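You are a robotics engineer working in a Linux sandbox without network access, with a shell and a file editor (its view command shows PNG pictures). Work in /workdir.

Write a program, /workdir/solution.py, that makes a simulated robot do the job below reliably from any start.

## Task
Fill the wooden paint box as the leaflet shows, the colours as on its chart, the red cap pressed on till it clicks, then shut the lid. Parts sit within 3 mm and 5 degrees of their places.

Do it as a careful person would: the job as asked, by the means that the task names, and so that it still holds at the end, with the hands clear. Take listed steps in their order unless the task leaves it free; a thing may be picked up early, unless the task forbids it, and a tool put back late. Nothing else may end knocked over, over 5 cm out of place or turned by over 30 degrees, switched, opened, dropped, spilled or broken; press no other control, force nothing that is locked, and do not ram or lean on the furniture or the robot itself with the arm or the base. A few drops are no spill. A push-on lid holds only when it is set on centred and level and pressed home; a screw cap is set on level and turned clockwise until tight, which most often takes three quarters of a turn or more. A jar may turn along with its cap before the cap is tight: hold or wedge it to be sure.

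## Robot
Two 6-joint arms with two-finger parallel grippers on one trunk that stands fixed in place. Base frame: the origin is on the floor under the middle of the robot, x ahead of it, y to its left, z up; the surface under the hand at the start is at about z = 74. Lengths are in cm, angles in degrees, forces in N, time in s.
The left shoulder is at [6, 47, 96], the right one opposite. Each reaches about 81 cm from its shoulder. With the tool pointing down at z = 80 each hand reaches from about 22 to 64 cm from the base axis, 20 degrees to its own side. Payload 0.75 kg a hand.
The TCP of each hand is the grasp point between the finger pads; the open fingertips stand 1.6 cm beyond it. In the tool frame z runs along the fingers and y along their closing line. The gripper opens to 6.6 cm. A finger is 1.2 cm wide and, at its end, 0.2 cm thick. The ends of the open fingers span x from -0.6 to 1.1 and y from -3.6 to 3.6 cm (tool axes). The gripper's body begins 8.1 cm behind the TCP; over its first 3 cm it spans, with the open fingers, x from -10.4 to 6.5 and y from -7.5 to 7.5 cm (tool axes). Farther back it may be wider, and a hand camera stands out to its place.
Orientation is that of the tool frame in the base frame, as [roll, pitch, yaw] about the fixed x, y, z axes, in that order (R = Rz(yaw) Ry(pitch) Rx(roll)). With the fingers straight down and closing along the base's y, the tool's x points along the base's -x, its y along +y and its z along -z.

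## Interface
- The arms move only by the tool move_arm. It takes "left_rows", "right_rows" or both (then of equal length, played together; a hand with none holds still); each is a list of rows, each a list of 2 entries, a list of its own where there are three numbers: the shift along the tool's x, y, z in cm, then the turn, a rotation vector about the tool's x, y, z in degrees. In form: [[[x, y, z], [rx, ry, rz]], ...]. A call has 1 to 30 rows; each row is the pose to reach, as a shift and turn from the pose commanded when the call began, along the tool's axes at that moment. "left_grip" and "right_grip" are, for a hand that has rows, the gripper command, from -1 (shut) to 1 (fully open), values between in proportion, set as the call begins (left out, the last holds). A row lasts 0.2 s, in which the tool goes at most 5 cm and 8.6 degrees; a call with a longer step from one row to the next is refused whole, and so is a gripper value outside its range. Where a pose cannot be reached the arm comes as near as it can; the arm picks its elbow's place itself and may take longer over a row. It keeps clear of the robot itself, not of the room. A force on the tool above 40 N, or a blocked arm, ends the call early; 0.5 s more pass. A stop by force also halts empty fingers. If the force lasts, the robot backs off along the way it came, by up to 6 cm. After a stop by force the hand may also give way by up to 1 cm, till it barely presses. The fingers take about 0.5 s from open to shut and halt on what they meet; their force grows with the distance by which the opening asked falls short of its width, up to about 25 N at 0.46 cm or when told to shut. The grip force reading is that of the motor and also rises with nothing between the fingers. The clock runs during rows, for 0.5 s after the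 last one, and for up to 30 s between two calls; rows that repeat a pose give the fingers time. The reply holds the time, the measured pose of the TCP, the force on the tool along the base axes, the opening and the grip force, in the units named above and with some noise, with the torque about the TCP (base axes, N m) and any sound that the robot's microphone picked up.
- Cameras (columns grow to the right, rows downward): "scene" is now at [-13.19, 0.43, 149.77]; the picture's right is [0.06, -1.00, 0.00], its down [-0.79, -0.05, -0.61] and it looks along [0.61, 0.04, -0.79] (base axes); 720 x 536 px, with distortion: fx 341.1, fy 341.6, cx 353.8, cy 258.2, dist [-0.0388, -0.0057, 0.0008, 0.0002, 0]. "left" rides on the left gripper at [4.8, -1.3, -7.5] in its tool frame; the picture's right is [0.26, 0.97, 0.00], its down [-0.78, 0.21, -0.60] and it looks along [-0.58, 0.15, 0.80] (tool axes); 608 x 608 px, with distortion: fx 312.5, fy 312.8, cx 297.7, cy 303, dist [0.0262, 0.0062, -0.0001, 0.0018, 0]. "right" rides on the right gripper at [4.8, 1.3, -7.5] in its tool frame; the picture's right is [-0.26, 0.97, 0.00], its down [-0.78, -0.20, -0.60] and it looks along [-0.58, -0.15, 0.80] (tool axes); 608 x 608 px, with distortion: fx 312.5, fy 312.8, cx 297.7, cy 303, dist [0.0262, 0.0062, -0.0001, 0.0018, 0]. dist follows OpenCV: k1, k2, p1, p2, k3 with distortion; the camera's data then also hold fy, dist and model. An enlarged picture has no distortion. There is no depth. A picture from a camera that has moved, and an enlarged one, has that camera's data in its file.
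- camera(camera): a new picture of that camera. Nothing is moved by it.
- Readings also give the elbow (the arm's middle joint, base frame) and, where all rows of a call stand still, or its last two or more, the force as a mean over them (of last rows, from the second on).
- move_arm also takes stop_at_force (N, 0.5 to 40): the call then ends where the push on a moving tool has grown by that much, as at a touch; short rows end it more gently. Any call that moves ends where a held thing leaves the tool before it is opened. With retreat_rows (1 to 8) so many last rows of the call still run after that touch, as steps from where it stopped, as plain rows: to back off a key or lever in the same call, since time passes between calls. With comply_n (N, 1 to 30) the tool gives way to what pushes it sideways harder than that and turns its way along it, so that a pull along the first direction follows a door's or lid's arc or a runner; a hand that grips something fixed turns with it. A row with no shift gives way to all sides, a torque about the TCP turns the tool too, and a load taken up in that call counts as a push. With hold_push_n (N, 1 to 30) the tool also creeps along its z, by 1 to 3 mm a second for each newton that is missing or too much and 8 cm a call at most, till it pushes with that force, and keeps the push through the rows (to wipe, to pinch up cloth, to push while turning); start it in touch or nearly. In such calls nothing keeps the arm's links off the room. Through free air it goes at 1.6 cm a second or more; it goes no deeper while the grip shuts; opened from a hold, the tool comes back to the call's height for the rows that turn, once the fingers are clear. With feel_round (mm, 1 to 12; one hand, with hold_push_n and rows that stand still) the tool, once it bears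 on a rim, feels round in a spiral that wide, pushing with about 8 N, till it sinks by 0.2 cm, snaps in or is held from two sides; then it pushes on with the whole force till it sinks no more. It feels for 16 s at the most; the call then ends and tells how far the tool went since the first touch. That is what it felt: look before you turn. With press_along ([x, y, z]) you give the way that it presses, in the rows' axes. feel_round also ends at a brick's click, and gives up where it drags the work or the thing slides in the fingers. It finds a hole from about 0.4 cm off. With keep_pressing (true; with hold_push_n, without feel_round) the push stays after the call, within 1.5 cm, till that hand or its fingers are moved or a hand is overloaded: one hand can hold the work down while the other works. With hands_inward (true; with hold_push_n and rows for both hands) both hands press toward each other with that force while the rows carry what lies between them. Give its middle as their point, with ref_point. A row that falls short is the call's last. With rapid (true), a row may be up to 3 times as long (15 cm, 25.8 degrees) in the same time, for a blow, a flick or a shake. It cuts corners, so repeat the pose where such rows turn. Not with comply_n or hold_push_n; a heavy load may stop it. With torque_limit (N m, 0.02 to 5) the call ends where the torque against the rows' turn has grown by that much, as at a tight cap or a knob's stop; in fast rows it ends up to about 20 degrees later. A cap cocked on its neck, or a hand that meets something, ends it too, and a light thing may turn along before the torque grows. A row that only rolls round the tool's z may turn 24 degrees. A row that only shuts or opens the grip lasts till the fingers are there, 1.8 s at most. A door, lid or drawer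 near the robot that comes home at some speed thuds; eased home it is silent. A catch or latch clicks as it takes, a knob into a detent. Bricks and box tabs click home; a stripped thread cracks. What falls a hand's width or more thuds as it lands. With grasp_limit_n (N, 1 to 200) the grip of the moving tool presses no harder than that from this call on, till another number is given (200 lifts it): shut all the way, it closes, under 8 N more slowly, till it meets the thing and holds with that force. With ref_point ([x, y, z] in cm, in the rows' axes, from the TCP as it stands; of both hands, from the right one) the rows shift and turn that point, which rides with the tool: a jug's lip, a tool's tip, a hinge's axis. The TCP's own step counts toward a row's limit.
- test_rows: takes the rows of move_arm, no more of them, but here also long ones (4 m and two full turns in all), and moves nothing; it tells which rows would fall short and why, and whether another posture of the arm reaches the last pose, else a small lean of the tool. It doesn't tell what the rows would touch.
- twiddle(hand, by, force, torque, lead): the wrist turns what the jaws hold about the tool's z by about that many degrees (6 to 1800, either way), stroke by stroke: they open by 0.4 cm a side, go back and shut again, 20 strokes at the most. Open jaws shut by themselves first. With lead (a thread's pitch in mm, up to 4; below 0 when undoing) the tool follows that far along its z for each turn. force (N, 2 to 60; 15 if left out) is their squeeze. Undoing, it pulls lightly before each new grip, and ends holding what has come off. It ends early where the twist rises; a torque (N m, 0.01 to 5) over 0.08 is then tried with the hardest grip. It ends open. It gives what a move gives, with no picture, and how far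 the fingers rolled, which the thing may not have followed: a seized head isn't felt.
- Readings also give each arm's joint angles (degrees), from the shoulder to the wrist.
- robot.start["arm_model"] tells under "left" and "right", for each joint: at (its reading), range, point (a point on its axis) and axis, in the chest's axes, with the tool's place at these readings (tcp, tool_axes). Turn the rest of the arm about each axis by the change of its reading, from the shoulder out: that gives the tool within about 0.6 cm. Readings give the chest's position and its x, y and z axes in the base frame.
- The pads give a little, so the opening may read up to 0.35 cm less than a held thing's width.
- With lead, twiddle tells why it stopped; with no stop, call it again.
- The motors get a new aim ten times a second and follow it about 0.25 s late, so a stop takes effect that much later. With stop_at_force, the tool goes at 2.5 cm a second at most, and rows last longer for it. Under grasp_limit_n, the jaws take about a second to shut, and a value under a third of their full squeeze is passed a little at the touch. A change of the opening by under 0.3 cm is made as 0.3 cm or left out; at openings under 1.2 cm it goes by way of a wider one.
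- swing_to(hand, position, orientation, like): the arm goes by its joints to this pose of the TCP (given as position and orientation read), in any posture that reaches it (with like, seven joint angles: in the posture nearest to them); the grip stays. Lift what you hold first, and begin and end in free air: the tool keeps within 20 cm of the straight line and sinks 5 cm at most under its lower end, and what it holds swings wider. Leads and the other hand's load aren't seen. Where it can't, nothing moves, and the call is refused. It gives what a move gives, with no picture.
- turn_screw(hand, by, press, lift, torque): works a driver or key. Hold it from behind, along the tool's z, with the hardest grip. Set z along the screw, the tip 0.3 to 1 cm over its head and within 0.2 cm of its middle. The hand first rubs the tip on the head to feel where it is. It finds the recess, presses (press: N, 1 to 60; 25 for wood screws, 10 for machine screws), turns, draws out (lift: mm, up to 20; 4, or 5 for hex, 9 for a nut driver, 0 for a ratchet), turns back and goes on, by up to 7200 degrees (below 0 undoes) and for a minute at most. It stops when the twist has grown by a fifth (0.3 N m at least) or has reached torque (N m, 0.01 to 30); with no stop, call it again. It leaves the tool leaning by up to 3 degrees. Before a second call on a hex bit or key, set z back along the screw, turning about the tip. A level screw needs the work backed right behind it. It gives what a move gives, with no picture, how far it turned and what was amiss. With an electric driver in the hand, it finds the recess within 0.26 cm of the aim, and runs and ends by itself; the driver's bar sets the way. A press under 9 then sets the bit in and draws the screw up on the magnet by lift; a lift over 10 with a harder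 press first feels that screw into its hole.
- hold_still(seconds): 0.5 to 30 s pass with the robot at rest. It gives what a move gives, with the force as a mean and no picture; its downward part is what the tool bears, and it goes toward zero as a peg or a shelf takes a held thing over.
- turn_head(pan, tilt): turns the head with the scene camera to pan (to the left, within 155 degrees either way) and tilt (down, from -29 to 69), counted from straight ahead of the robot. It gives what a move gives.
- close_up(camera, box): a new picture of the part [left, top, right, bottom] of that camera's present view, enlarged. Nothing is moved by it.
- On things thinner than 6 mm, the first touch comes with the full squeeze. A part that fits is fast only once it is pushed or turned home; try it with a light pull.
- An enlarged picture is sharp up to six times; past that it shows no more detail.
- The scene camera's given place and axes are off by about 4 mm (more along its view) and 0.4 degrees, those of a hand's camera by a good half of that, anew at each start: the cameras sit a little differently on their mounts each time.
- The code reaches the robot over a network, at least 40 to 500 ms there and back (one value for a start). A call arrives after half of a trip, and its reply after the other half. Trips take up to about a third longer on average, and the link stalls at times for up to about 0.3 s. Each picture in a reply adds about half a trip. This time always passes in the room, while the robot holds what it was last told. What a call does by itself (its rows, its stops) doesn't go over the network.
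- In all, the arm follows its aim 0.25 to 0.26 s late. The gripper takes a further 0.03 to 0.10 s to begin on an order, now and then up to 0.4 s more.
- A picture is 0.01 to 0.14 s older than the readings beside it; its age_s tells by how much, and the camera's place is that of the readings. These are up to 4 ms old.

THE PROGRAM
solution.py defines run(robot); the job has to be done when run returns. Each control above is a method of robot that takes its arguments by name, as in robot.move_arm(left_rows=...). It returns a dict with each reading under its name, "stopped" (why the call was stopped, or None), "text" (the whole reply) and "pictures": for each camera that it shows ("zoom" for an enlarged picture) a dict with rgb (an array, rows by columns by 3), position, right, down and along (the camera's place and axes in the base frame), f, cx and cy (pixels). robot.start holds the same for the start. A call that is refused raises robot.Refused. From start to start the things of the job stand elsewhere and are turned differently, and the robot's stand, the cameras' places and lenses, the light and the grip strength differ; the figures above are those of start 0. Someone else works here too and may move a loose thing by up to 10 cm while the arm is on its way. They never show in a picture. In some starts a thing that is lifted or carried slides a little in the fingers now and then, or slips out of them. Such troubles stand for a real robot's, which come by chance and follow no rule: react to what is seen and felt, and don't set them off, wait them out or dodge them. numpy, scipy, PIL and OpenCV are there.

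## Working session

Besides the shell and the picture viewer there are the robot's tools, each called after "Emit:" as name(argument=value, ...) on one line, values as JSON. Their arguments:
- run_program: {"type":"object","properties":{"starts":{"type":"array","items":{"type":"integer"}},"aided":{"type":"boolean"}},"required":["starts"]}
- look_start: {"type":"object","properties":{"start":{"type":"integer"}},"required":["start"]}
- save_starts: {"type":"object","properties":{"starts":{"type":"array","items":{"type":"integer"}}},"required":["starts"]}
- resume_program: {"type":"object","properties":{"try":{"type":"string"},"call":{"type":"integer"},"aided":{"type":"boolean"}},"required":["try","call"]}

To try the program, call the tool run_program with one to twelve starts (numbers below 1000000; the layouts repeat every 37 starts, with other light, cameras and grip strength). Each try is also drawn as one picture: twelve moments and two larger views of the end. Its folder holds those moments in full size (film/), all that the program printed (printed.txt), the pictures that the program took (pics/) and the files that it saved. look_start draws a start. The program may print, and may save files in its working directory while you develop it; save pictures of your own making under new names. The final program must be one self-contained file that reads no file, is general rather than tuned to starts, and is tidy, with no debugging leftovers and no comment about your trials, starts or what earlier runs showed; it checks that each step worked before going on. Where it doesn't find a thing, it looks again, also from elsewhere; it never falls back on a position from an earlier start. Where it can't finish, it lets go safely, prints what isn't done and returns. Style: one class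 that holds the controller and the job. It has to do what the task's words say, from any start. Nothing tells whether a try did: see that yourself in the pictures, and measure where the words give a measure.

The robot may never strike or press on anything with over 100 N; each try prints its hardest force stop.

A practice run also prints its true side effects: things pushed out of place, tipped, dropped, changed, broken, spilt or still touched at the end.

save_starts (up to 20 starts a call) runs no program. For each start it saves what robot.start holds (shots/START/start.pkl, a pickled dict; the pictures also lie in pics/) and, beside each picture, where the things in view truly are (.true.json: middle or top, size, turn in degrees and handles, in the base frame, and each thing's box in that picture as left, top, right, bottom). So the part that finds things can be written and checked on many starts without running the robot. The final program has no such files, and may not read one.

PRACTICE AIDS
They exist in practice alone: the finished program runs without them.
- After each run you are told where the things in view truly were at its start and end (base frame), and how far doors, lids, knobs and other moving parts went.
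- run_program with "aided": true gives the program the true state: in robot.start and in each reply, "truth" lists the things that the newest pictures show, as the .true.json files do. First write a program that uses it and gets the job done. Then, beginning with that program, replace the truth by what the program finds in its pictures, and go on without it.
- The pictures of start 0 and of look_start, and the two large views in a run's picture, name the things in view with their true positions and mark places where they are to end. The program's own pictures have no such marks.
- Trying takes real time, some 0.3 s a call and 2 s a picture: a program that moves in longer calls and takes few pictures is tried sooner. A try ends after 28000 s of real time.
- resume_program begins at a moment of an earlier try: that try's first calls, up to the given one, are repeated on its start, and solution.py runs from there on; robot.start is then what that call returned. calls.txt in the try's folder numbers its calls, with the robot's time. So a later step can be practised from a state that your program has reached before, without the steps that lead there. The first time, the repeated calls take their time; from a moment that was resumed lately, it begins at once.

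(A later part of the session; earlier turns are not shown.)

```bash
cd /workdir; grep -E "room|survey|goals|stroke|slide|got" runs/022_start33/log.txt | head -48 | sed 's/np.float64//g; s/array//g' | cut -c1-230
```

```text
  10.0 #6 room box [57.81 -0.8  75.7 ] [  0.    0.  111.5] {'front': (40.00000000000004), 'right': (-18.47131121533259), 'left': (17.19535545133433)}
  90.4 #47 survey missing []
  90.4 #47 goals box [((29.5), ([49., -3.]), -95), ((67.8), ([49. ,  2.1]), -95), ((30.8), ([49. , -1.3]), -110), ((21.4), ([49. ,  0.9]), -110), ((22.4), ([49. , -0.5]), -125)]
 121.9 #51 got box [52.02 -0.04 75.7 ] [  0.    0.  116.3] [49.    0.94 75.7 ] [  -0.   -0. -110.]
 134.7 #58 stroke left [10.95 -5.2   1.  ] [11.2 -5.2 -0.6] 4.6 24
 137.6 #60 slide left 2 lag 1.2 [-1.06  0.44 -1.09 -0.18 -0.08  0.57] [-0.06 -0.33  0.68  0.08 -0.28 -0.17] 4.62 [-20.9, 12.8, 1.1] [-0.22 -1.19  0.1 ] [0.5 0.6 1.6]
 138.8 #61 slide left 4 lag 1.5 [ 0.31 -0.85  1.51  0.07 -0.68  1.36] [-0.59 -0.11  0.14 -0.01 -0.32  0.11] 4.67 [17.8, -10.7, -5.4] [-0.13  0.39  0.1 ] [-0.1  0.   1.1]
 140.0 #62 slide left 6 lag 0.6 [ 0.57 -0.11  0.03  0.15  0.01 -0.03] [-0.44 -0.54  0.9   0.03 -0.66  0.79] 4.67 [14.8, -9.1, -4.8] [0.08 0.6  0.09] [-0.1  0.1 -0.5]
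 141.3 #63 slide left 8 lag 0.7 [ 0.1   0.02 -0.19  0.06  0.51  0.22] [-0.15 -0.59  0.91  0.1  -0.66  0.78] 4.65 [14.2, -10.8, -5.6] [-0.09  0.11  0.07] [-0.  -0.4  0.1]
 142.7 #64 slide left 10 lag 0.2 [-0.34  0.14 -0.44 -0.02  0.45  0.12] [-0.1  -0.58  0.82  0.13 -0.4   0.89] 4.65 [9.7, -9.8, -7.0] [ 0.16 -0.28  0.07] [ 0.1 -0.1  0.4]
 144.0 #65 slide left 12 lag 0.4 [-0.14  0.16 -0.45 -0.03  0.35 -0.42] [-0.27 -0.51  0.6   0.12 -0.17  0.94] 4.63 [10.7, -10.7, -6.7] [ 0.15 -0.06  0.06] [ 0.1 -0.  -0.3]
 145.3 #66 slide left 14 lag 0.2 [-0.11  0.02 -0.16 -0.07 -0.1   0.33] [-0.34 -0.43  0.37  0.11  0.    0.73] 4.63 [9.6, -11.4, -5.6] [0.17 0.   0.05] [-0.1  0.2  0.4]
 146.5 #67 slide left 16 lag 0.3 [-0.4   0.39 -0.82  0.09  0.03  0.34] [-0.4  -0.42  0.29  0.08 -0.05  0.9 ] 4.63 [-9.4, 11.6, 1.6] [0.47 0.12 0.02] [-0.4  0.1  0.8]
 147.7 #68 slide left 18 lag 0.6 [-0.8   0.59 -1.42 -0.35  0.05  0.93] [-0.6  -0.22 -0.12  0.12 -0.03  1.07] 4.72 [-13.6, 16.9, 2.4] [1.02 0.28 0.11] [-0.6  0.6  1.6]
 149.0 #69 slide left 20 lag 1.4 [-1.86  0.34 -0.96 -0.12 -1.11  1.29] [-1.    0.07 -0.83 -0.05 -0.01  1.53] 4.81 [-22.2, 25.6, 6.2] [1.93 0.54 0.12] [-1.7  0.4  3.1]
 150.1 #70 slide left 22 lag 2.6 [-1.76  3.87 -8.31 -0.33  2.5  10.6 ] [-1.92  0.24 -1.31 -0.11 -0.56  2.18] 4.77 [8.0, -16.5, -2.2] [1.72 2.27 0.24] [-1.9  0.4 12.3]
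 161.0 #76 got box [46.22 -1.83 75.7 ] [  -0.    -0.  -163.3] [49.    0.94 75.7 ] [  -0.   -0. -110.]
 176.1 #84 stroke left [0.3  3.77 1.14] [ 0.3   4.35 -0.38] 3.3 14
 179.1 #86 slide left 2 lag 1.4 [-1.51 -0.3   0.4  -0.27 -0.55  0.14] [ 0.   -0.08  0.04  0.11 -0.28  0.01] 3.25 [-5.3, 0.5, -2.7] [-0.52 -1.75  0.46] [1.2 0.2 1.3]
 180.3 #87 slide left 4 lag 2.2 [-2.77 -0.15  0.04 -0.74 -0.48  0.93] [-0.75 -0.23  0.24 -0.02 -0.55  0.08] 3.3 [8.7, -17.2, -3.9] [-0.78 -3.31  0.64] [2.1 0.2 2.8]
 181.3 #88 slide left 4 lag 4.1 [-2.82  0.08 -0.51 -0.69  0.16  0.7 ] [-2.14 -0.31  0.26 -0.39 -0.8   0.54] 3.3 [7.3, -21.4, -5.4] [-0.79 -3.31  0.65] [ 1.9 -0.   2.6]
 182.3 #89 slide left 4 lag 4.0 [-2.83  0.04 -0.35 -0.46 -0.16 -0.05] [-3.55 -0.27  0.   -0.74 -0.72  0.89] 3.31 [-22.3, 3.7, 0.1] [-0.75 -3.31  0.63] [1.9 0.2 2. ]
 183.8 #90 slide left 4 lag 3.9 [-2.85  0.19 -0.61 -0.45 -0.1   0.47] [-4.97 -0.25 -0.17 -0.97 -0.8   0.86] 3.3 [-5.5, 7.6, 2.2] [-0.71 -3.34  0.59] [1.9 0.3 2.5]
 195.2 #96 got box [46.39 -1.1  75.7 ] [  -0.    -0.  -163.4] [49.    0.94 75.7 ] [  -0.   -0. -110.]
 207.9 #102 stroke left [0.3  3.77 1.14] [ 0.3   4.35 -0.38] 3.3 14
 210.9 #104 slide left 2 lag 1.2 [-1.57  0.01 -0.3  -0.2  -0.01 -0.15] [-0.02  0.08 -0.05  0.06 -0.07  0.09] 3.27 [-17.6, 11.2, 4.1] [-0.46 -1.78  0.45] [1.  0.2 1. ]
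 212.2 #105 slide left 4 lag 2.1 [-2.51 -0.01 -0.17 -0.87 -0.9   1.08] [-0.8   0.09 -0.2  -0.04 -0.08  0.01] 3.31 [6.6, -13.5, -1.5] [-0.56 -3.15  0.54] [2.3 0.6 2.6]
 213.2 #106 slide left 4 lag 3.9 [-2.57  0.01 -0.31 -0.73 -0.56  0.8 ] [-2.06  0.09 -0.28 -0.48 -0.53  0.55] 3.33 [1.7, -13.7, 0.5] [-0.57 -3.15  0.59] [2.1 0.5 2.4]
 214.2 #107 slide left 4 lag 3.8 [-2.62 -0.   -0.27 -0.55 -0.56  0.09] [-3.35  0.09 -0.44 -0.85 -0.81  0.95] 3.34 [-22.8, 8.6, 3.0] [-0.58 -3.15  0.59] [2.  0.5 1.9]
 215.2 #108 slide left 4 lag 3.8 [-2.63 -0.02 -0.23 -0.48 -0.54 -0.06] [-4.65  0.09 -0.57 -1.12 -1.09  1.  ] 3.34 [-15.0, -3.9, 2.1] [-0.59 -3.15  0.59] [2.  0.5 1.8]
 216.2 #109 slide left 4 lag 3.7 [-2.62  0.09 -0.38 -0.56 -0.63  0.71] [-5.97  0.08 -0.69 -1.36 -1.36  0.97] 3.31 [-4.3, 6.3, 2.6] [-0.57 -3.18  0.55] [2.1 0.6 2.5]
 227.4 #115 got box [46.54 -0.94 75.7 ] [  -0.    -0.  -162.5] [49.    0.94 75.7 ] [  -0.   -0. -110.]
 241.3 #122 stroke left [0.3  3.77 1.14] [ 0.3   4.35 -0.38] 3.3 14
 244.2 #124 slide left 2 lag 1.2 [-1.73  0.12 -0.35 -0.22  0.17 -0.41] [ 0.24  0.46 -0.54 -0.14  0.06  0.32] 3.27 [-18.1, 12.5, 4.6] [-0.61 -1.93  0.4 ] [ 1.  -0.   0.9]
 245.4 #125 slide left 4 lag 2.3 [-1.08 -0.14  0.1  -0.52  0.14  0.79] [-0.62  0.52 -0.72 -0.25  0.14  0.11] 3.29 [11.8, -15.3, -4.0] [-0.42 -1.27  0.29] [ 0.8 -0.3  1.3]
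 246.7 #126 slide left 6 lag 1.6 [-0.32 -0.74  1.47  0.14 -0.95  0.24] [-1.16  0.46 -0.67 -0.51  0.21  0.51] 3.27 [10.0, -12.0, 0.7] [-0.18 -0.35  0.17] [0.2 0.2 0.7]
 248.1 #127 slide left 8 lag 0.6 [ 0.57 -0.11  0.04 -0.14  0.23  0.54] [-1.33  0.09  0.07 -0.44 -0.26  0.63] 3.27 [9.1, -9.0, -1.9] [-0.    0.64  0.07] [-0.2 -0.2 -0.1]
 249.3 #128 slide left 10 lag 0.7 [ 0.44  0.15 -0.47  0.43  0.48 -0.13] [-1.04  0.03  0.09 -0.51 -0.15  0.9 ] 3.29 [-9.2, 10.3, 4.3] [-0.02  0.59  0.06] [-0.4 -0.2 -0.2]
 250.6 #129 slide left 12 lag 0.7 [ 0.16 -0.4   0.84 -0.08 -0.75  0.36] [-0.83  0.11 -0.14 -0.3   0.09  0.83] 3.38 [-13.4, 13.7, 2.7] [-0.06  0.19  0.08] [-0.2  0.3  0.1]
 251.8 #130 slide left 14 lag 0.3 [-0.14 -0.07  0.06  0.06  0.06  0.  ] [-0.75 -0.09  0.28 -0.34 -0.28  1.01] 3.36 [-12.9, 14.9, 2.9] [ 0.05 -0.15  0.  ] [ 0.1 -0.1  0.2]
 261.9 #135 got box [49.04  1.07 75.7 ] [  -0.    -0.  -111.6] [49.    0.94 75.7 ] [  -0.   -0. -110.]
```

```bash
cd /workdir && ls && wc -l src/*.py && ls runs | tail -20
```

```text
exp
lib.py
pics
runs
shots
solution.py
src
start0
tools
view
   49 src/00_head.py
  186 src/10_geom.py
  259 src/20_fit.py
  111 src/30_models.py
  180 src/40_parts.py
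  846 src/60_job.py
 1631 total
013_start2
014_start19
014_start2
014_start24
015_start24
015_start3
016_start33
016_start8
016_start9
017_start33
017_start8
017_start9
018_start8
019_start8
020_start8
021_start8
022_start12
022_start33
022_start36
022_start8
```

```bash
cd /workdir && cat src/00_head.py src/10_geom.py src/20_fit.py
```

```text
"""Fills the wooden paint box as its leaflet shows, and shuts the lid.

Lengths are in cm and angles in degrees. A pose is a 4 x 4 matrix. The box's frame lies in the
middle of its deck, x to the right as seen from the front, y toward the hinge. A part's frame lies
in the middle of its underside, with the axes that the box has once the part is in its pocket.
"""
from itertools import product
from types import SimpleNamespace as Record

import cv2
import numpy as np
from scipy.optimize import least_squares, linear_sum_assignment
from scipy.spatial.transform import Rotation

X, Y, Z = np.eye(3)
ATTEMPTS = 8

# The arms.
SHOULDER = {'left': np.array([6., 47., 96.]), 'right': np.array([6., -47., 96.])}
SENSE = {'left': -1, 'right': 1}
UPPER_ARM, ELBOW_OFFSET, FOREARM, HAND = 30.0, 5.96, 30.0, 19.97
JOINT_RANGE = np.array([[-120, 120], [-100, 69], [22, 172], [-120, 120], [12, 122], [-170, 170]])
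STIFFNESS = np.array([4300, 26500, 22700, 1000, 3700, 1000])
MOST_TRIM = np.array([6, 2, 2, 7, 3, 7])
FULL_OPENING = 6.6
TIP = np.array([0.25, 0, 1.6])
HANDS = ('left', 'right')
ERROR_SPREAD = np.repeat([1.5, 1, 1, 4, 4, 5, 0.7, 0.4, 0.15, 0.3], [1, 1, 1, 1, 1, 1, 3, 3, 3, 3])
PLINTH_FRONT, PLINTH_TOP = 17.4, 83.4
EASY_REACH = 58.0

# The box.
TABLE = 74.0
BENCH_MIDDLE = np.array([45., 0., TABLE])
BOX_LENGTH, BOX_WIDTH, BOX_HEIGHT = 27.0, 15.0, 1.7
DECK = TABLE + BOX_HEIGHT
POCKET_DEPTH, NECK_HEIGHT = 0.8, 0.7
LID_OPEN, LID_DEPTH = 112.0, 2.5
TAB, TAB_WIDTH = (0, -15.8, 1.1), 3.2
COLOURS = ['yellow', 'orange', 'red', 'pink', 'purple', 'blue',
           'teal', 'green', 'beige', 'brown', 'grey', 'black']
ORDER = COLOURS + ['pot', 'pad', 'dish', 'cap', 'vial', 'brush']
POCKETS = {name: (-11.3 + 2.9 * (i % 6), 4.35 - 5.3 * (i // 6), 2.5, 3.9)
           for i, name in enumerate(COLOURS)}
POCKETS.update(dish=(9.1, 4.35, 6.7, 3.9), pad=(11.2, -0.95, 2.7, 3.9), pot=(7.0, -0.95, 3.3, 3.3),
               vial=(9.0, -5.55, 6.4, 1.95), brush=(-4.5, -5.55, 15.8, 1.35))
FINGER_RECESS = (-4.5, -5.55, 3.6, 3.1)


def turn(axis, degrees=1.0):
    """Rotation matrix about an axis whose length scales the angle."""
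    return cv2.Rodrigues(np.radians(np.asarray(axis, float) * degrees))[0]


def rotvec(R):
    return Rotation.from_matrix(R[:3, :3]).as_rotvec(degrees=True)


def pose(p=(0, 0, 0), R=np.eye(3)):
    T = np.eye(4)
    T[:3, :3], T[:3, 3] = R[:3, :3], p
    return T


def flat(x, y, z, yaw=0.0):
    return pose((x, y, z), turn(Z, yaw))


def inv(T):
    return pose(-T[:3, :3].T @ T[:3, 3], T[:3, :3].T)


def carry(T, points):
    return np.asarray(points, float) @ T[:3, :3].T + T[:3, 3]


def yaw_of(T):
    return np.degrees(np.arctan2(T[1, 0] - T[0, 1], T[0, 0] + T[1, 1]))


def tilt_of(T):
    return np.degrees(np.arccos(np.clip(T[2, 2], -1, 1)))


def wrap(degrees, period=360.0):
    return (degrees + period / 2) % period - period / 2


def norm(v):
    return np.linalg.norm(v, axis=-1)


def unit(v):
    return v / np.maximum(norm(v), 1e-9)[..., None]


def blend(A, B, share):
    """The pose that lies this share of the way from A to B."""
    return pose(A[:3, 3] + share * (B[:3, 3] - A[:3, 3]),
                A[:3, :3] @ turn(rotvec(inv(A) @ B), share))


def leaning(azimuth, lean):
    """Tool axes: fingers down, the wrist leaning toward the azimuth with the camera under it."""
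    return turn(Z, azimuth) @ turn(X, 180) @ turn(Y, -lean)


def raised(T, height):
    return flat(0, 0, height) @ T


def about(point, R):
    """The turn R about a point."""
    return pose(point - R @ np.asarray(point, float), R)


def between(A, B, step=3.0, degrees=6.0):
    """Evenly spaced poses that lead from A to B."""
    count = int(max(norm(B[:3, 3] - A[:3, 3]) / step, norm(rotvec(inv(A) @ B)) / degrees)) + 1
    return [blend(A, B, i / count) for i in range(1, count)] + [B]


def sweep(A, B, via, spin):
    """Poses from A to B that turn about the vertical, by spin more than they must, and pass a spot."""
    R = B[:3, :3] @ A[:3, :3].T
    yaw = yaw_of(R)
    rest = rotvec(turn(Z, -yaw) @ R)
    a, b = A[:3, 3], B[:3, 3]
    bend = 0 * Z if via is None else np.r_[via - (a + b)[:2] / 2, 0]
    count = int(max((norm(b - a) + 2.5 * norm(bend)) / 3, (abs(yaw + spin) + norm(rest)) / 6.5)) + 1
    return [pose(a + s * (b - a) + 4 * s * (1 - s) * bend, turn(Z, s * (yaw + spin)) @ turn(rest, s) @ A[:3, :3])
            for s in np.arange(1, count + 1) / count]


def shift_between(A, B, radius=10.0):
    """How far apart two poses put the points of a thing of this radius."""
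    return norm(A[:3, 3] - B[:3, 3]) + radius * np.radians(norm(rotvec(inv(A) @ B)))


def hull_points(size):
    """Points on the surface of a block that stands on the origin."""
    axes = [np.linspace(-length / 2, length / 2, int(length / 1.5) + 2) for length in size]
    return np.stack(np.meshgrid(*axes), -1).reshape(-1, 3) + size[2] / 2 * Z


def twisted(twist):
    """The pose that a small twist (shift, turn in radians) leads to."""
    v, w = twist[:3], twist[3:]
    return pose(v + np.cross(w, v) / 2 + np.cross(w, np.cross(w, v)) / 6, turn(np.degrees(w)))


def forward(hand, q):
    """Pose of the TCP at these six joint angles."""
    s = SENSE[hand]
    upper = turn(Z, s * q[0]) @ turn(Y, q[1])
    fore = upper @ turn(Y, q[2])
    tool = fore @ turn(Z, s * q[3]) @ turn(Y, q[4]) @ turn(Z, s * q[5])
    return pose(SHOULDER[hand] + upper @ [ELBOW_OFFSET, 0, UPPER_ARM] + FOREARM * fore[:, 2]
                + HAND * tool[:, 2], tool)


def backward(hand, T):
    """Joint angles for a pose of the TCP; beyond its reach the arm is stretched out."""
    s = SENSE[hand]
    wrist = T[:3, 3] - HAND * T[:3, 2] - SHOULDER[hand]
    upper, reach = np.hypot(UPPER_ARM, ELBOW_OFFSET), np.sqrt(wrist @ wrist)
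    offset = np.degrees(np.arctan2(ELBOW_OFFSET, UPPER_ARM))
    bend, rise, slope = np.degrees(np.arccos(np.clip(
        [(reach ** 2 - upper ** 2 - FOREARM ** 2) / (2 * upper * FOREARM),
         (reach ** 2 + upper ** 2 - FOREARM ** 2) / (2 * upper * reach), wrist[2] / reach], -1, 1)))
    azimuth = np.degrees(np.arctan2(wrist[1], wrist[0]))
    q2, q3 = slope - rise - offset, bend + offset
    M = (turn(Z, azimuth) @ turn(Y, q2 + q3)).T @ T[:3, :3]
    q4, q5, q6 = np.degrees(np.arctan2([M[1, 2], np.hypot(M[0, 2], M[1, 2]), M[2, 1]],
                                       [M[0, 2], M[2, 2], -M[2, 0]]))
    return np.array([s * azimuth, q2, q3, s * q4, q5, s * q6])


def drawn_in(hand, T):
    """The pose, drawn level toward the shoulder as far as is needed to reach it with ease."""
    wrist = T[:3, 3] - HAND * T[:3, 2] - SHOULDER[hand]
    excess = norm(wrist[:2]) - np.sqrt(EASY_REACH ** 2 - wrist[2] ** 2)
    return pose(-max(excess, 0) * unit(wrist * (1, 1, 0))) @ T


def forearm_points(hand, q):
    """Points along the underside of the forearm."""
    upper = turn(Z, SENSE[hand] * q[0]) @ turn(Y, q[1])
    along = (upper @ turn(Y, q[2]))[:, 2]
    return SHOULDER[hand] + upper @ [ELBOW_OFFSET, 0, UPPER_ARM] + np.outer(np.arange(10, 31, 2.5), along) - 3.5 * Z


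def slack(q):
    """By how many degrees the joint angles lie inside their working ranges."""
    return min((q - JOINT_RANGE[:, 0]).min(), (JOINT_RANGE[:, 1] - q).min())


def droop(q):
    """By how much the soft joints settle below their aim, and how wide their friction's band is."""
    load = 0.61 * np.sin(np.radians(q[1] + 11)) + 0.4 * np.sin(np.radians(q[1] + q[2]))
    return (np.array([0, 1.45 * load, 0.55, 0, 0, 0]),
            np.array([0.2, 0.15 + 0.6 * abs(load), 0.3, 0.15, 0.12, 0.15]))


def give(hand, q, force):
    """By how much the soft joints give when the fingertips push with a force."""
    here = carry(forward(hand, q), TIP)
    levers = np.array([carry(forward(hand, q + step), TIP) - here for step in 0.1 * np.eye(6)]) / np.radians(0.1)
    return np.degrees(levers @ force / STIFFNESS)


def true_pose(hand, errors, q):
    """Where the tool truly is at these readings, given the errors of the joints, base and hand."""
    return base_error(errors) @ forward(hand, q + errors[:6]) @ pose(errors[12:15], turn(errors[15:]))


def true_angles(hand, errors, T):
    """The joint readings at which the tool truly has this pose."""
    return backward(hand, inv(base_error(errors)) @ T @ inv(pose(errors[12:15], turn(errors[15:])))) - errors[:6]


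def base_error(errors):
    return pose(errors[6:9]) @ about(BENCH_MIDDLE, turn(errors[9:12]))


def gap(points, blocks):
    """The least distance of the points from blocks (pose, size) that stand on their poses."""
    least = np.inf
    for T, size in blocks:
        half = np.asarray(size) / 2
        out = np.abs((points - T[:3, 3]) @ T[:3, :3] - half * Z) - half
        least = min(least, (norm(np.maximum(out, 0)) + np.minimum(out.max(1), 0)).min())
    return least


def view_of(picture):
    """A picture with its lens and with the camera's pose as it is read."""
    axes = np.column_stack([picture['right'], picture['down'], picture['along']])
    return Record(image=np.asarray(picture['rgb'], np.float32),
                  pose=pose(picture['position'], Rotation.from_matrix(axes).as_matrix()),
                  focal=np.array([picture['f'], picture.get('fy', picture['f'])]),
                  centre=np.array([picture['cx'], picture['cy']]),
                  dist=np.asarray(picture.get('dist', np.zeros(5)), float))


def project(view, points):
    """Pixels of points that are given in the camera's frame."""
    depth = np.maximum(points[..., 2], 0.2)
    x, y = np.clip(points[..., 0] / depth, -2, 2), np.clip(points[..., 1] / depth, -2, 2)
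    k1, k2, p1, p2 = view.dist[:4]
    r2 = np.minimum(x * x + y * y, 3.0)
    gain = 1 + k1 * r2 + k2 * r2 * r2
    return np.stack([x * gain + 2 * p1 * x * y + p2 * (r2 + 2 * x * x),
                     y * gain + 2 * p2 * x * y + p1 * (r2 + 2 * y * y)], -1) * view.focal + view.centre


def pixels(view, points):
    """Pixels of points that are given in the base frame."""
    return project(view, carry(inv(view.pose), points))


def sample(image, uv):
    uv = np.asarray(uv, np.float32)
    return cv2.remap(image, uv[..., 0], uv[..., 1], cv2.INTER_LINEAR, borderMode=cv2.BORDER_REPLICATE)


def inside(view, uv, border=3):
    height, width = view.image.shape[:2]
    return ((uv >= border) & (uv < np.array([width, height]) - border - 1)).all(-1)


def line(a, b, lighter=(0, 0, 0), step=0.25, gap=0.15):
    """Samples along an edge: rows of place, direction and the side that looks lighter, if known."""
    a, b = np.asarray(a, float), np.asarray(b, float)
    length = norm(b - a)
    shares = np.linspace(gap, length - gap, max(2, int(length / step))) / length
    rest = np.tile(np.r_[(b - a) / length, lighter], (len(shares), 1))
    return np.column_stack([a + shares[:, None] * (b - a), rest])


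def outline(corners, z, outward=0, **spacing):
    """Edges of a level anticlockwise polygon; outward is 1 if it is lighter outside, -1 if inside."""
    corners = [np.array([x, y, z]) for x, y in corners]
    return np.vstack([line(a, b, outward * np.cross(unit(b - a), Z), **spacing)
                      for a, b in zip(corners, corners[1:] + corners[:1])])


def rectangle(x, y, length, width):
    return [(x + i * length / 2, y + j * width / 2) for i, j in ((-1, -1), (1, -1), (1, 1), (-1, 1))]


def ring(x, y, z, radius, outward=0, count=40):
    a = np.arange(count) * 2 * np.pi / count
    out = np.column_stack([np.cos(a), np.sin(a), 0 * a])
    return np.column_stack([radius * out + [x, y, z], np.cross(Z, out), outward * out])


def moved(T, edges):
    return np.column_stack([carry(T, edges[:, :3]), edges[:, 3:6] @ T[:3, :3].T, edges[:, 6:9] @ T[:3, :3].T])


def behind(points, eye, T, size, margin=0.0):
    """Which points are hidden from the eye by a block that stands on the pose T."""
    half = np.asarray(size) / 2
    a, b = carry(inv(T), eye) - half * Z, carry(inv(T), points) - half * Z
    way = np.where(np.abs(b - a) < 1e-9, 1e-9, b - a)
    t1, t2 = (-half - margin - a) / way, (half + margin - a) / way
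    near, far = np.minimum(t1, t2).max(-1), np.maximum(t1, t2).min(-1)
    return (near < far) & (near < 1) & (far > 0)


def freedom(frame, shifts, turns):
    """How far a thing may be off: shifts along and turns about a frame's axes, as twists (v, w)."""
    origin, axes = frame[:3, 3], frame[:3, :3].T
    twists = [np.r_[axis * s, 0, 0, 0] for axis, s in zip(axes, np.broadcast_to(shifts, 3)) if s]
    for axis, degrees in zip(axes, np.broadcast_to(turns, 3)):
        if degrees:
            w = axis * np.radians(degrees)
            twists.append(np.r_[np.cross(origin, w), w])
    return np.array(twists)


def edge_scan(view, T, edges, twists, reach, stride):
    """Contrast across each model edge, and how many pixels each twist moves that edge."""
    C = inv(view.pose) @ T
    points = carry(C, edges[:, :3])
    uv = project(view, points)

    def image_way(ways):
        return (project(view, points + 0.01 * ways @ C[:3, :3].T) - uv) / 0.01

    along = unit(image_way(edges[:, 3:6]))
    across = along[:, ::-1] * [1, -1]
    lighter = np.sign((image_way(edges[:, 6:9]) * across).sum(1))
    gain = np.column_stack([(image_way(t[:3] + np.cross(t[3:], edges[:, :3])) * across).sum(1)
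                            for t in twists])
    offsets = np.arange(-reach - 1, reach + 2) * stride
    spots = uv[:, None] + offsets[:, None] * across[:, None]
    image = cv2.GaussianBlur(view.image, (0, 0), 0.7 * stride)
    strip = sum(sample(image, spots + k * stride * along[:, None]) for k in (-2, -1, 0, 1, 2)) / 5
    slope = (strip[:, 2:] - strip[:, :-2]) / (strip[:, 1:-1].mean(2, keepdims=True) / 2 + 60)
    signed = slope.mean(2) * lighter[:, None]
    contrast = np.where(lighter[:, None] == 0, norm(slope) / np.sqrt(3), np.maximum(signed, -0.25 * signed))
    valid = inside(view, spots[:, 1:-1])
    if hasattr(view, 'hidden'):
        valid &= sample(view.hidden, spots[:, 1:-1]) < 0.5
    return contrast * valid, gain, valid[:, reach] & (points[:, 2] > 0.5)


def fit(view, guess, model, twists, search=True, weight=1.0):
    """Pose at which a model's edges lie on the picture's edges.

    model(eye) gives the edges that show from that place in its frame; twists, in that frame too,
    tell how far off the guess may be. The result tells the share of the edges that were met.
    """
    rng = np.random.default_rng(0)
    state = np.zeros(len(twists))
    result = Record(pose=guess, met=0.0, count=0, off=0.0, spread=np.inf)

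    def scan(reach, stride):
        T = guess @ twisted(state @ twists)
        edges = model(carry(inv(T), view.pose[:3, 3]))
        if len(edges) < 8:
            return None
        contrast, gain, shown = edge_scan(view, T, edges, twists, reach, stride)
        return (contrast[shown], gain[shown], edges[shown]) if shown.sum() >= 8 else None

    first = scan(2, 1)
    if first is None:
        return result
    span = np.percentile(norm(first[1]), 80)
    scale = 1.0
    while search and span * scale > 1.2:
        stride = max(1.0, span * scale / 10)
        found = scan(32, stride)
        if found is None:
            return result
        contrast, gain, _ = found
        keep = rng.permutation(len(gain))[:350]
        contrast, gain = contrast[keep], gain[keep] / stride
        score = (contrast / (contrast + 0.06)).astype(np.float32)
        rows = np.arange(len(gain))
        mean, root = np.zeros(len(state)), scale * np.eye(len(state))
        for blur in (2.5, 2.0, 1.5, 1.2, 1.0, 1.0):
            soft = cv2.GaussianBlur(score, (0, 0), blur, sigmaY=0.01)
            soft = np.pad(soft - soft.mean(1, keepdims=True), ((0, 0), (1, 1)))
            tries = mean + rng.standard_normal((1500, len(state))) @ root.T
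            total = soft[rows, np.clip(np.rint(tries @ gain.T).astype(int) + 33, 0, 66)].sum(1)
            best = tries[np.argsort(0.4 * ((tries + state) ** 2).sum(1) - total)[:40]]
            mean = best[:12].mean(0)
            root = np.linalg.cholesky(1.3 * np.cov(best.T).reshape(len(state), -1) + 1e-5 * np.eye(len(state)))
        state = state + mean
        scale *= 0.3
    for reach, limit in ((6, 4.0), (4, 2.5), (3, 1.6), (3, 1.3)):
        found = scan(reach, 1)
        if found is None:
            return result
        contrast, gain, edges = found
        rows, steps = np.arange(len(gain)), np.arange(1 - reach, reach)
        middle = contrast[:, 1:-1]
        peaks = middle * ((middle >= contrast[:, :-2]) & (middle > contrast[:, 2:]) & (contrast[:, :-2] > 0))
        k = (np.sqrt(peaks) * np.exp(-0.5 * (steps / limit) ** 2)).argmax(1)
        before, peak, after = contrast[rows, k], contrast[rows, k + 1], contrast[rows, k + 2]
        miss = steps[k] + np.clip(0.5 * (before - after) / np.minimum(before - 2 * peak + after, -1e-6), -1, 1)
        trust = np.clip((peaks[rows, k] - 0.015) / 0.06, 0, 1)
        change = np.zeros(len(state))
        for _ in range(5):
            rest = miss - gain @ change
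            w = weight * trust / (1 + (2.5 * rest / limit) ** 2) ** 2
            normal = gain.T @ (gain * w[:, None]) + np.eye(len(state))
            change = np.linalg.solve(normal, gain.T @ (w * miss) - state)
        state = state + change
    met = (trust > 0.15) & (np.abs(rest) < 1.0)
    return Record(pose=guess @ twisted(state @ twists), met=met.mean(), count=int(met.sum()),
                  off=np.abs(state).max(), edges=edges, hit=met, rest=rest,
                  spread=np.sqrt(np.trace(twists[:, :3].T @ np.linalg.inv(normal) @ twists[:, :3])))


def plan_view(view, area, z, scale):
    """A picture redrawn from above on a level plane: its points, its colours and what shows."""
    xs, ys = np.arange(area[0], area[1], 1 / scale), np.arange(area[2], area[3], 1 / scale)
    points = np.stack(np.broadcast_arrays(xs[:, None], ys, float(z)), -1)
    uv = pixels(view, points)
    density = view.focal[0] / norm(points.mean((0, 1)) - view.pose[:3, 3]) / scale
    shown = inside(view, uv)
    if hasattr(view, 'hidden'):
        shown &= sample(view.hidden, uv) < 0.5
    return points, sample(cv2.GaussianBlur(view.image, (0, 0), 0.3 + 0.35 * density), uv), shown


def edge_maps(image, shown):
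    """For 16 directions, how well each spot fits an edge that is lighter that way, then any edge."""
    level = np.log(image + 30)
    dx, dy = (cv2.Sobel(level, cv2.CV_32F, i, 1 - i).transpose(2, 0, 1).copy() / 4 for i in (0, 1))
    slopes = [dx * float(np.cos(a)) + dy * float(np.sin(a)) for a in np.arange(8) * np.pi / 8]
    sizes = [np.sqrt((slope * slope).sum(0)) for slope in slopes]
    signed, plain = [], []
    for k in range(16):
        across, along = sizes[k % 8], sizes[(k + 4) % 8]
        scale = shown / (across + along + 0.25)
        signed.append((np.maximum(slopes[k % 8].sum(0) * (0.58 if k < 8 else -0.58), 0) - along / 2) * scale)
        plain.append((across - along) * scale)
    return [cv2.GaussianBlur(m, (0, 0), 0.7) for m in signed + plain]


def unlike(colours, colour):
    """How far colours are from one, with little weight on brightness."""
    off = np.log(np.float32(30) + colours) - np.log(np.add(colour, 30, dtype=np.float32))
    return norm(off - 0.65 * off.mean(-1, keepdims=True))


def search(view, model, area, z, yaws, scale, count=3, marks=(), above=0.0):
    """Poses at the height z at which a model best matches the picture, the best first.

    marks are pairs of a point of the model and the colours that it may have.
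    """
    eye, level = view.pose[:3, 3], z + above
    middle = np.array([(area[0] + area[1]) / 2, (area[2] + area[3]) / 2, z])

    def shadow(points):
        return (eye + (points - eye) * ((level - eye[2]) / (points[:, 2:] - eye[2])) - middle)[:, :2] * scale

    templates = []
    for yaw in yaws:
        T = flat(*middle, yaw)
        edges = moved(T, model(carry(inv(T), eye)))
        spots = shadow(edges[:, :3])
        across = (shadow(edges[:, :3] + 0.01 * edges[:, 3:6]) - spots)[:, ::-1] * [1, -1]
        lighter = np.sign(((shadow(edges[:, :3] + 0.01 * edges[:, 6:]) - spots) * across).sum(1))
        way = np.rint(np.arctan2(across[:, 1], across[:, 0]) * 8 / np.pi) + 8 * (lighter < 0)
        rows = [np.column_stack([spots, way % 16 + 16 * (lighter == 0)])]
        rows += [np.c_[shadow(carry(T, [point])), 32 + k] for k, (point, _) in enumerate(marks)]
        templates.append(np.rint(np.vstack(rows)).astype(int))
    border = max(np.abs(t[:, :2]).max(initial=0) for t in templates) + 1
    points, image, shown = plan_view(view, np.add(area, np.array([-1, 1, -1, 1]) * border / scale), level, scale)
    maps = edge_maps(image, shown)
    for _, colours in marks:
        likely = np.exp(-(np.min([unlike(image, colour) for colour in colours], 0) / 0.4) ** 2)
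        maps.append(cv2.GaussianBlur(np.where(shown, 0.25 + 0.75 * likely, 0.5), (0, 0), 0.15 * scale))
    core = np.s_[border:-border, border:-border]
    rows, columns = shown[core].shape
    scores = np.zeros((len(yaws), rows, columns), np.float32)
    for score, template in zip(scores, templates):
        for i, j, k in template + [border, border, 0]:
            (np.add if k < 32 else np.multiply)(score, maps[k][i:i + rows, j:j + columns], out=score)
        score /= max(len(template), 20)
    best, found = scores.max(0), []
    for _ in range(count):
        i, j = np.unravel_index(best.argmax(), best.shape)
        found.append(Record(pose=flat(*points[core][i, j, :2], z, yaws[scores[:, i, j].argmax()]), score=best[i, j], view=view))
        cv2.circle(best, (int(j), int(i)), int(2 * scale), -1, -1)
    return found
```

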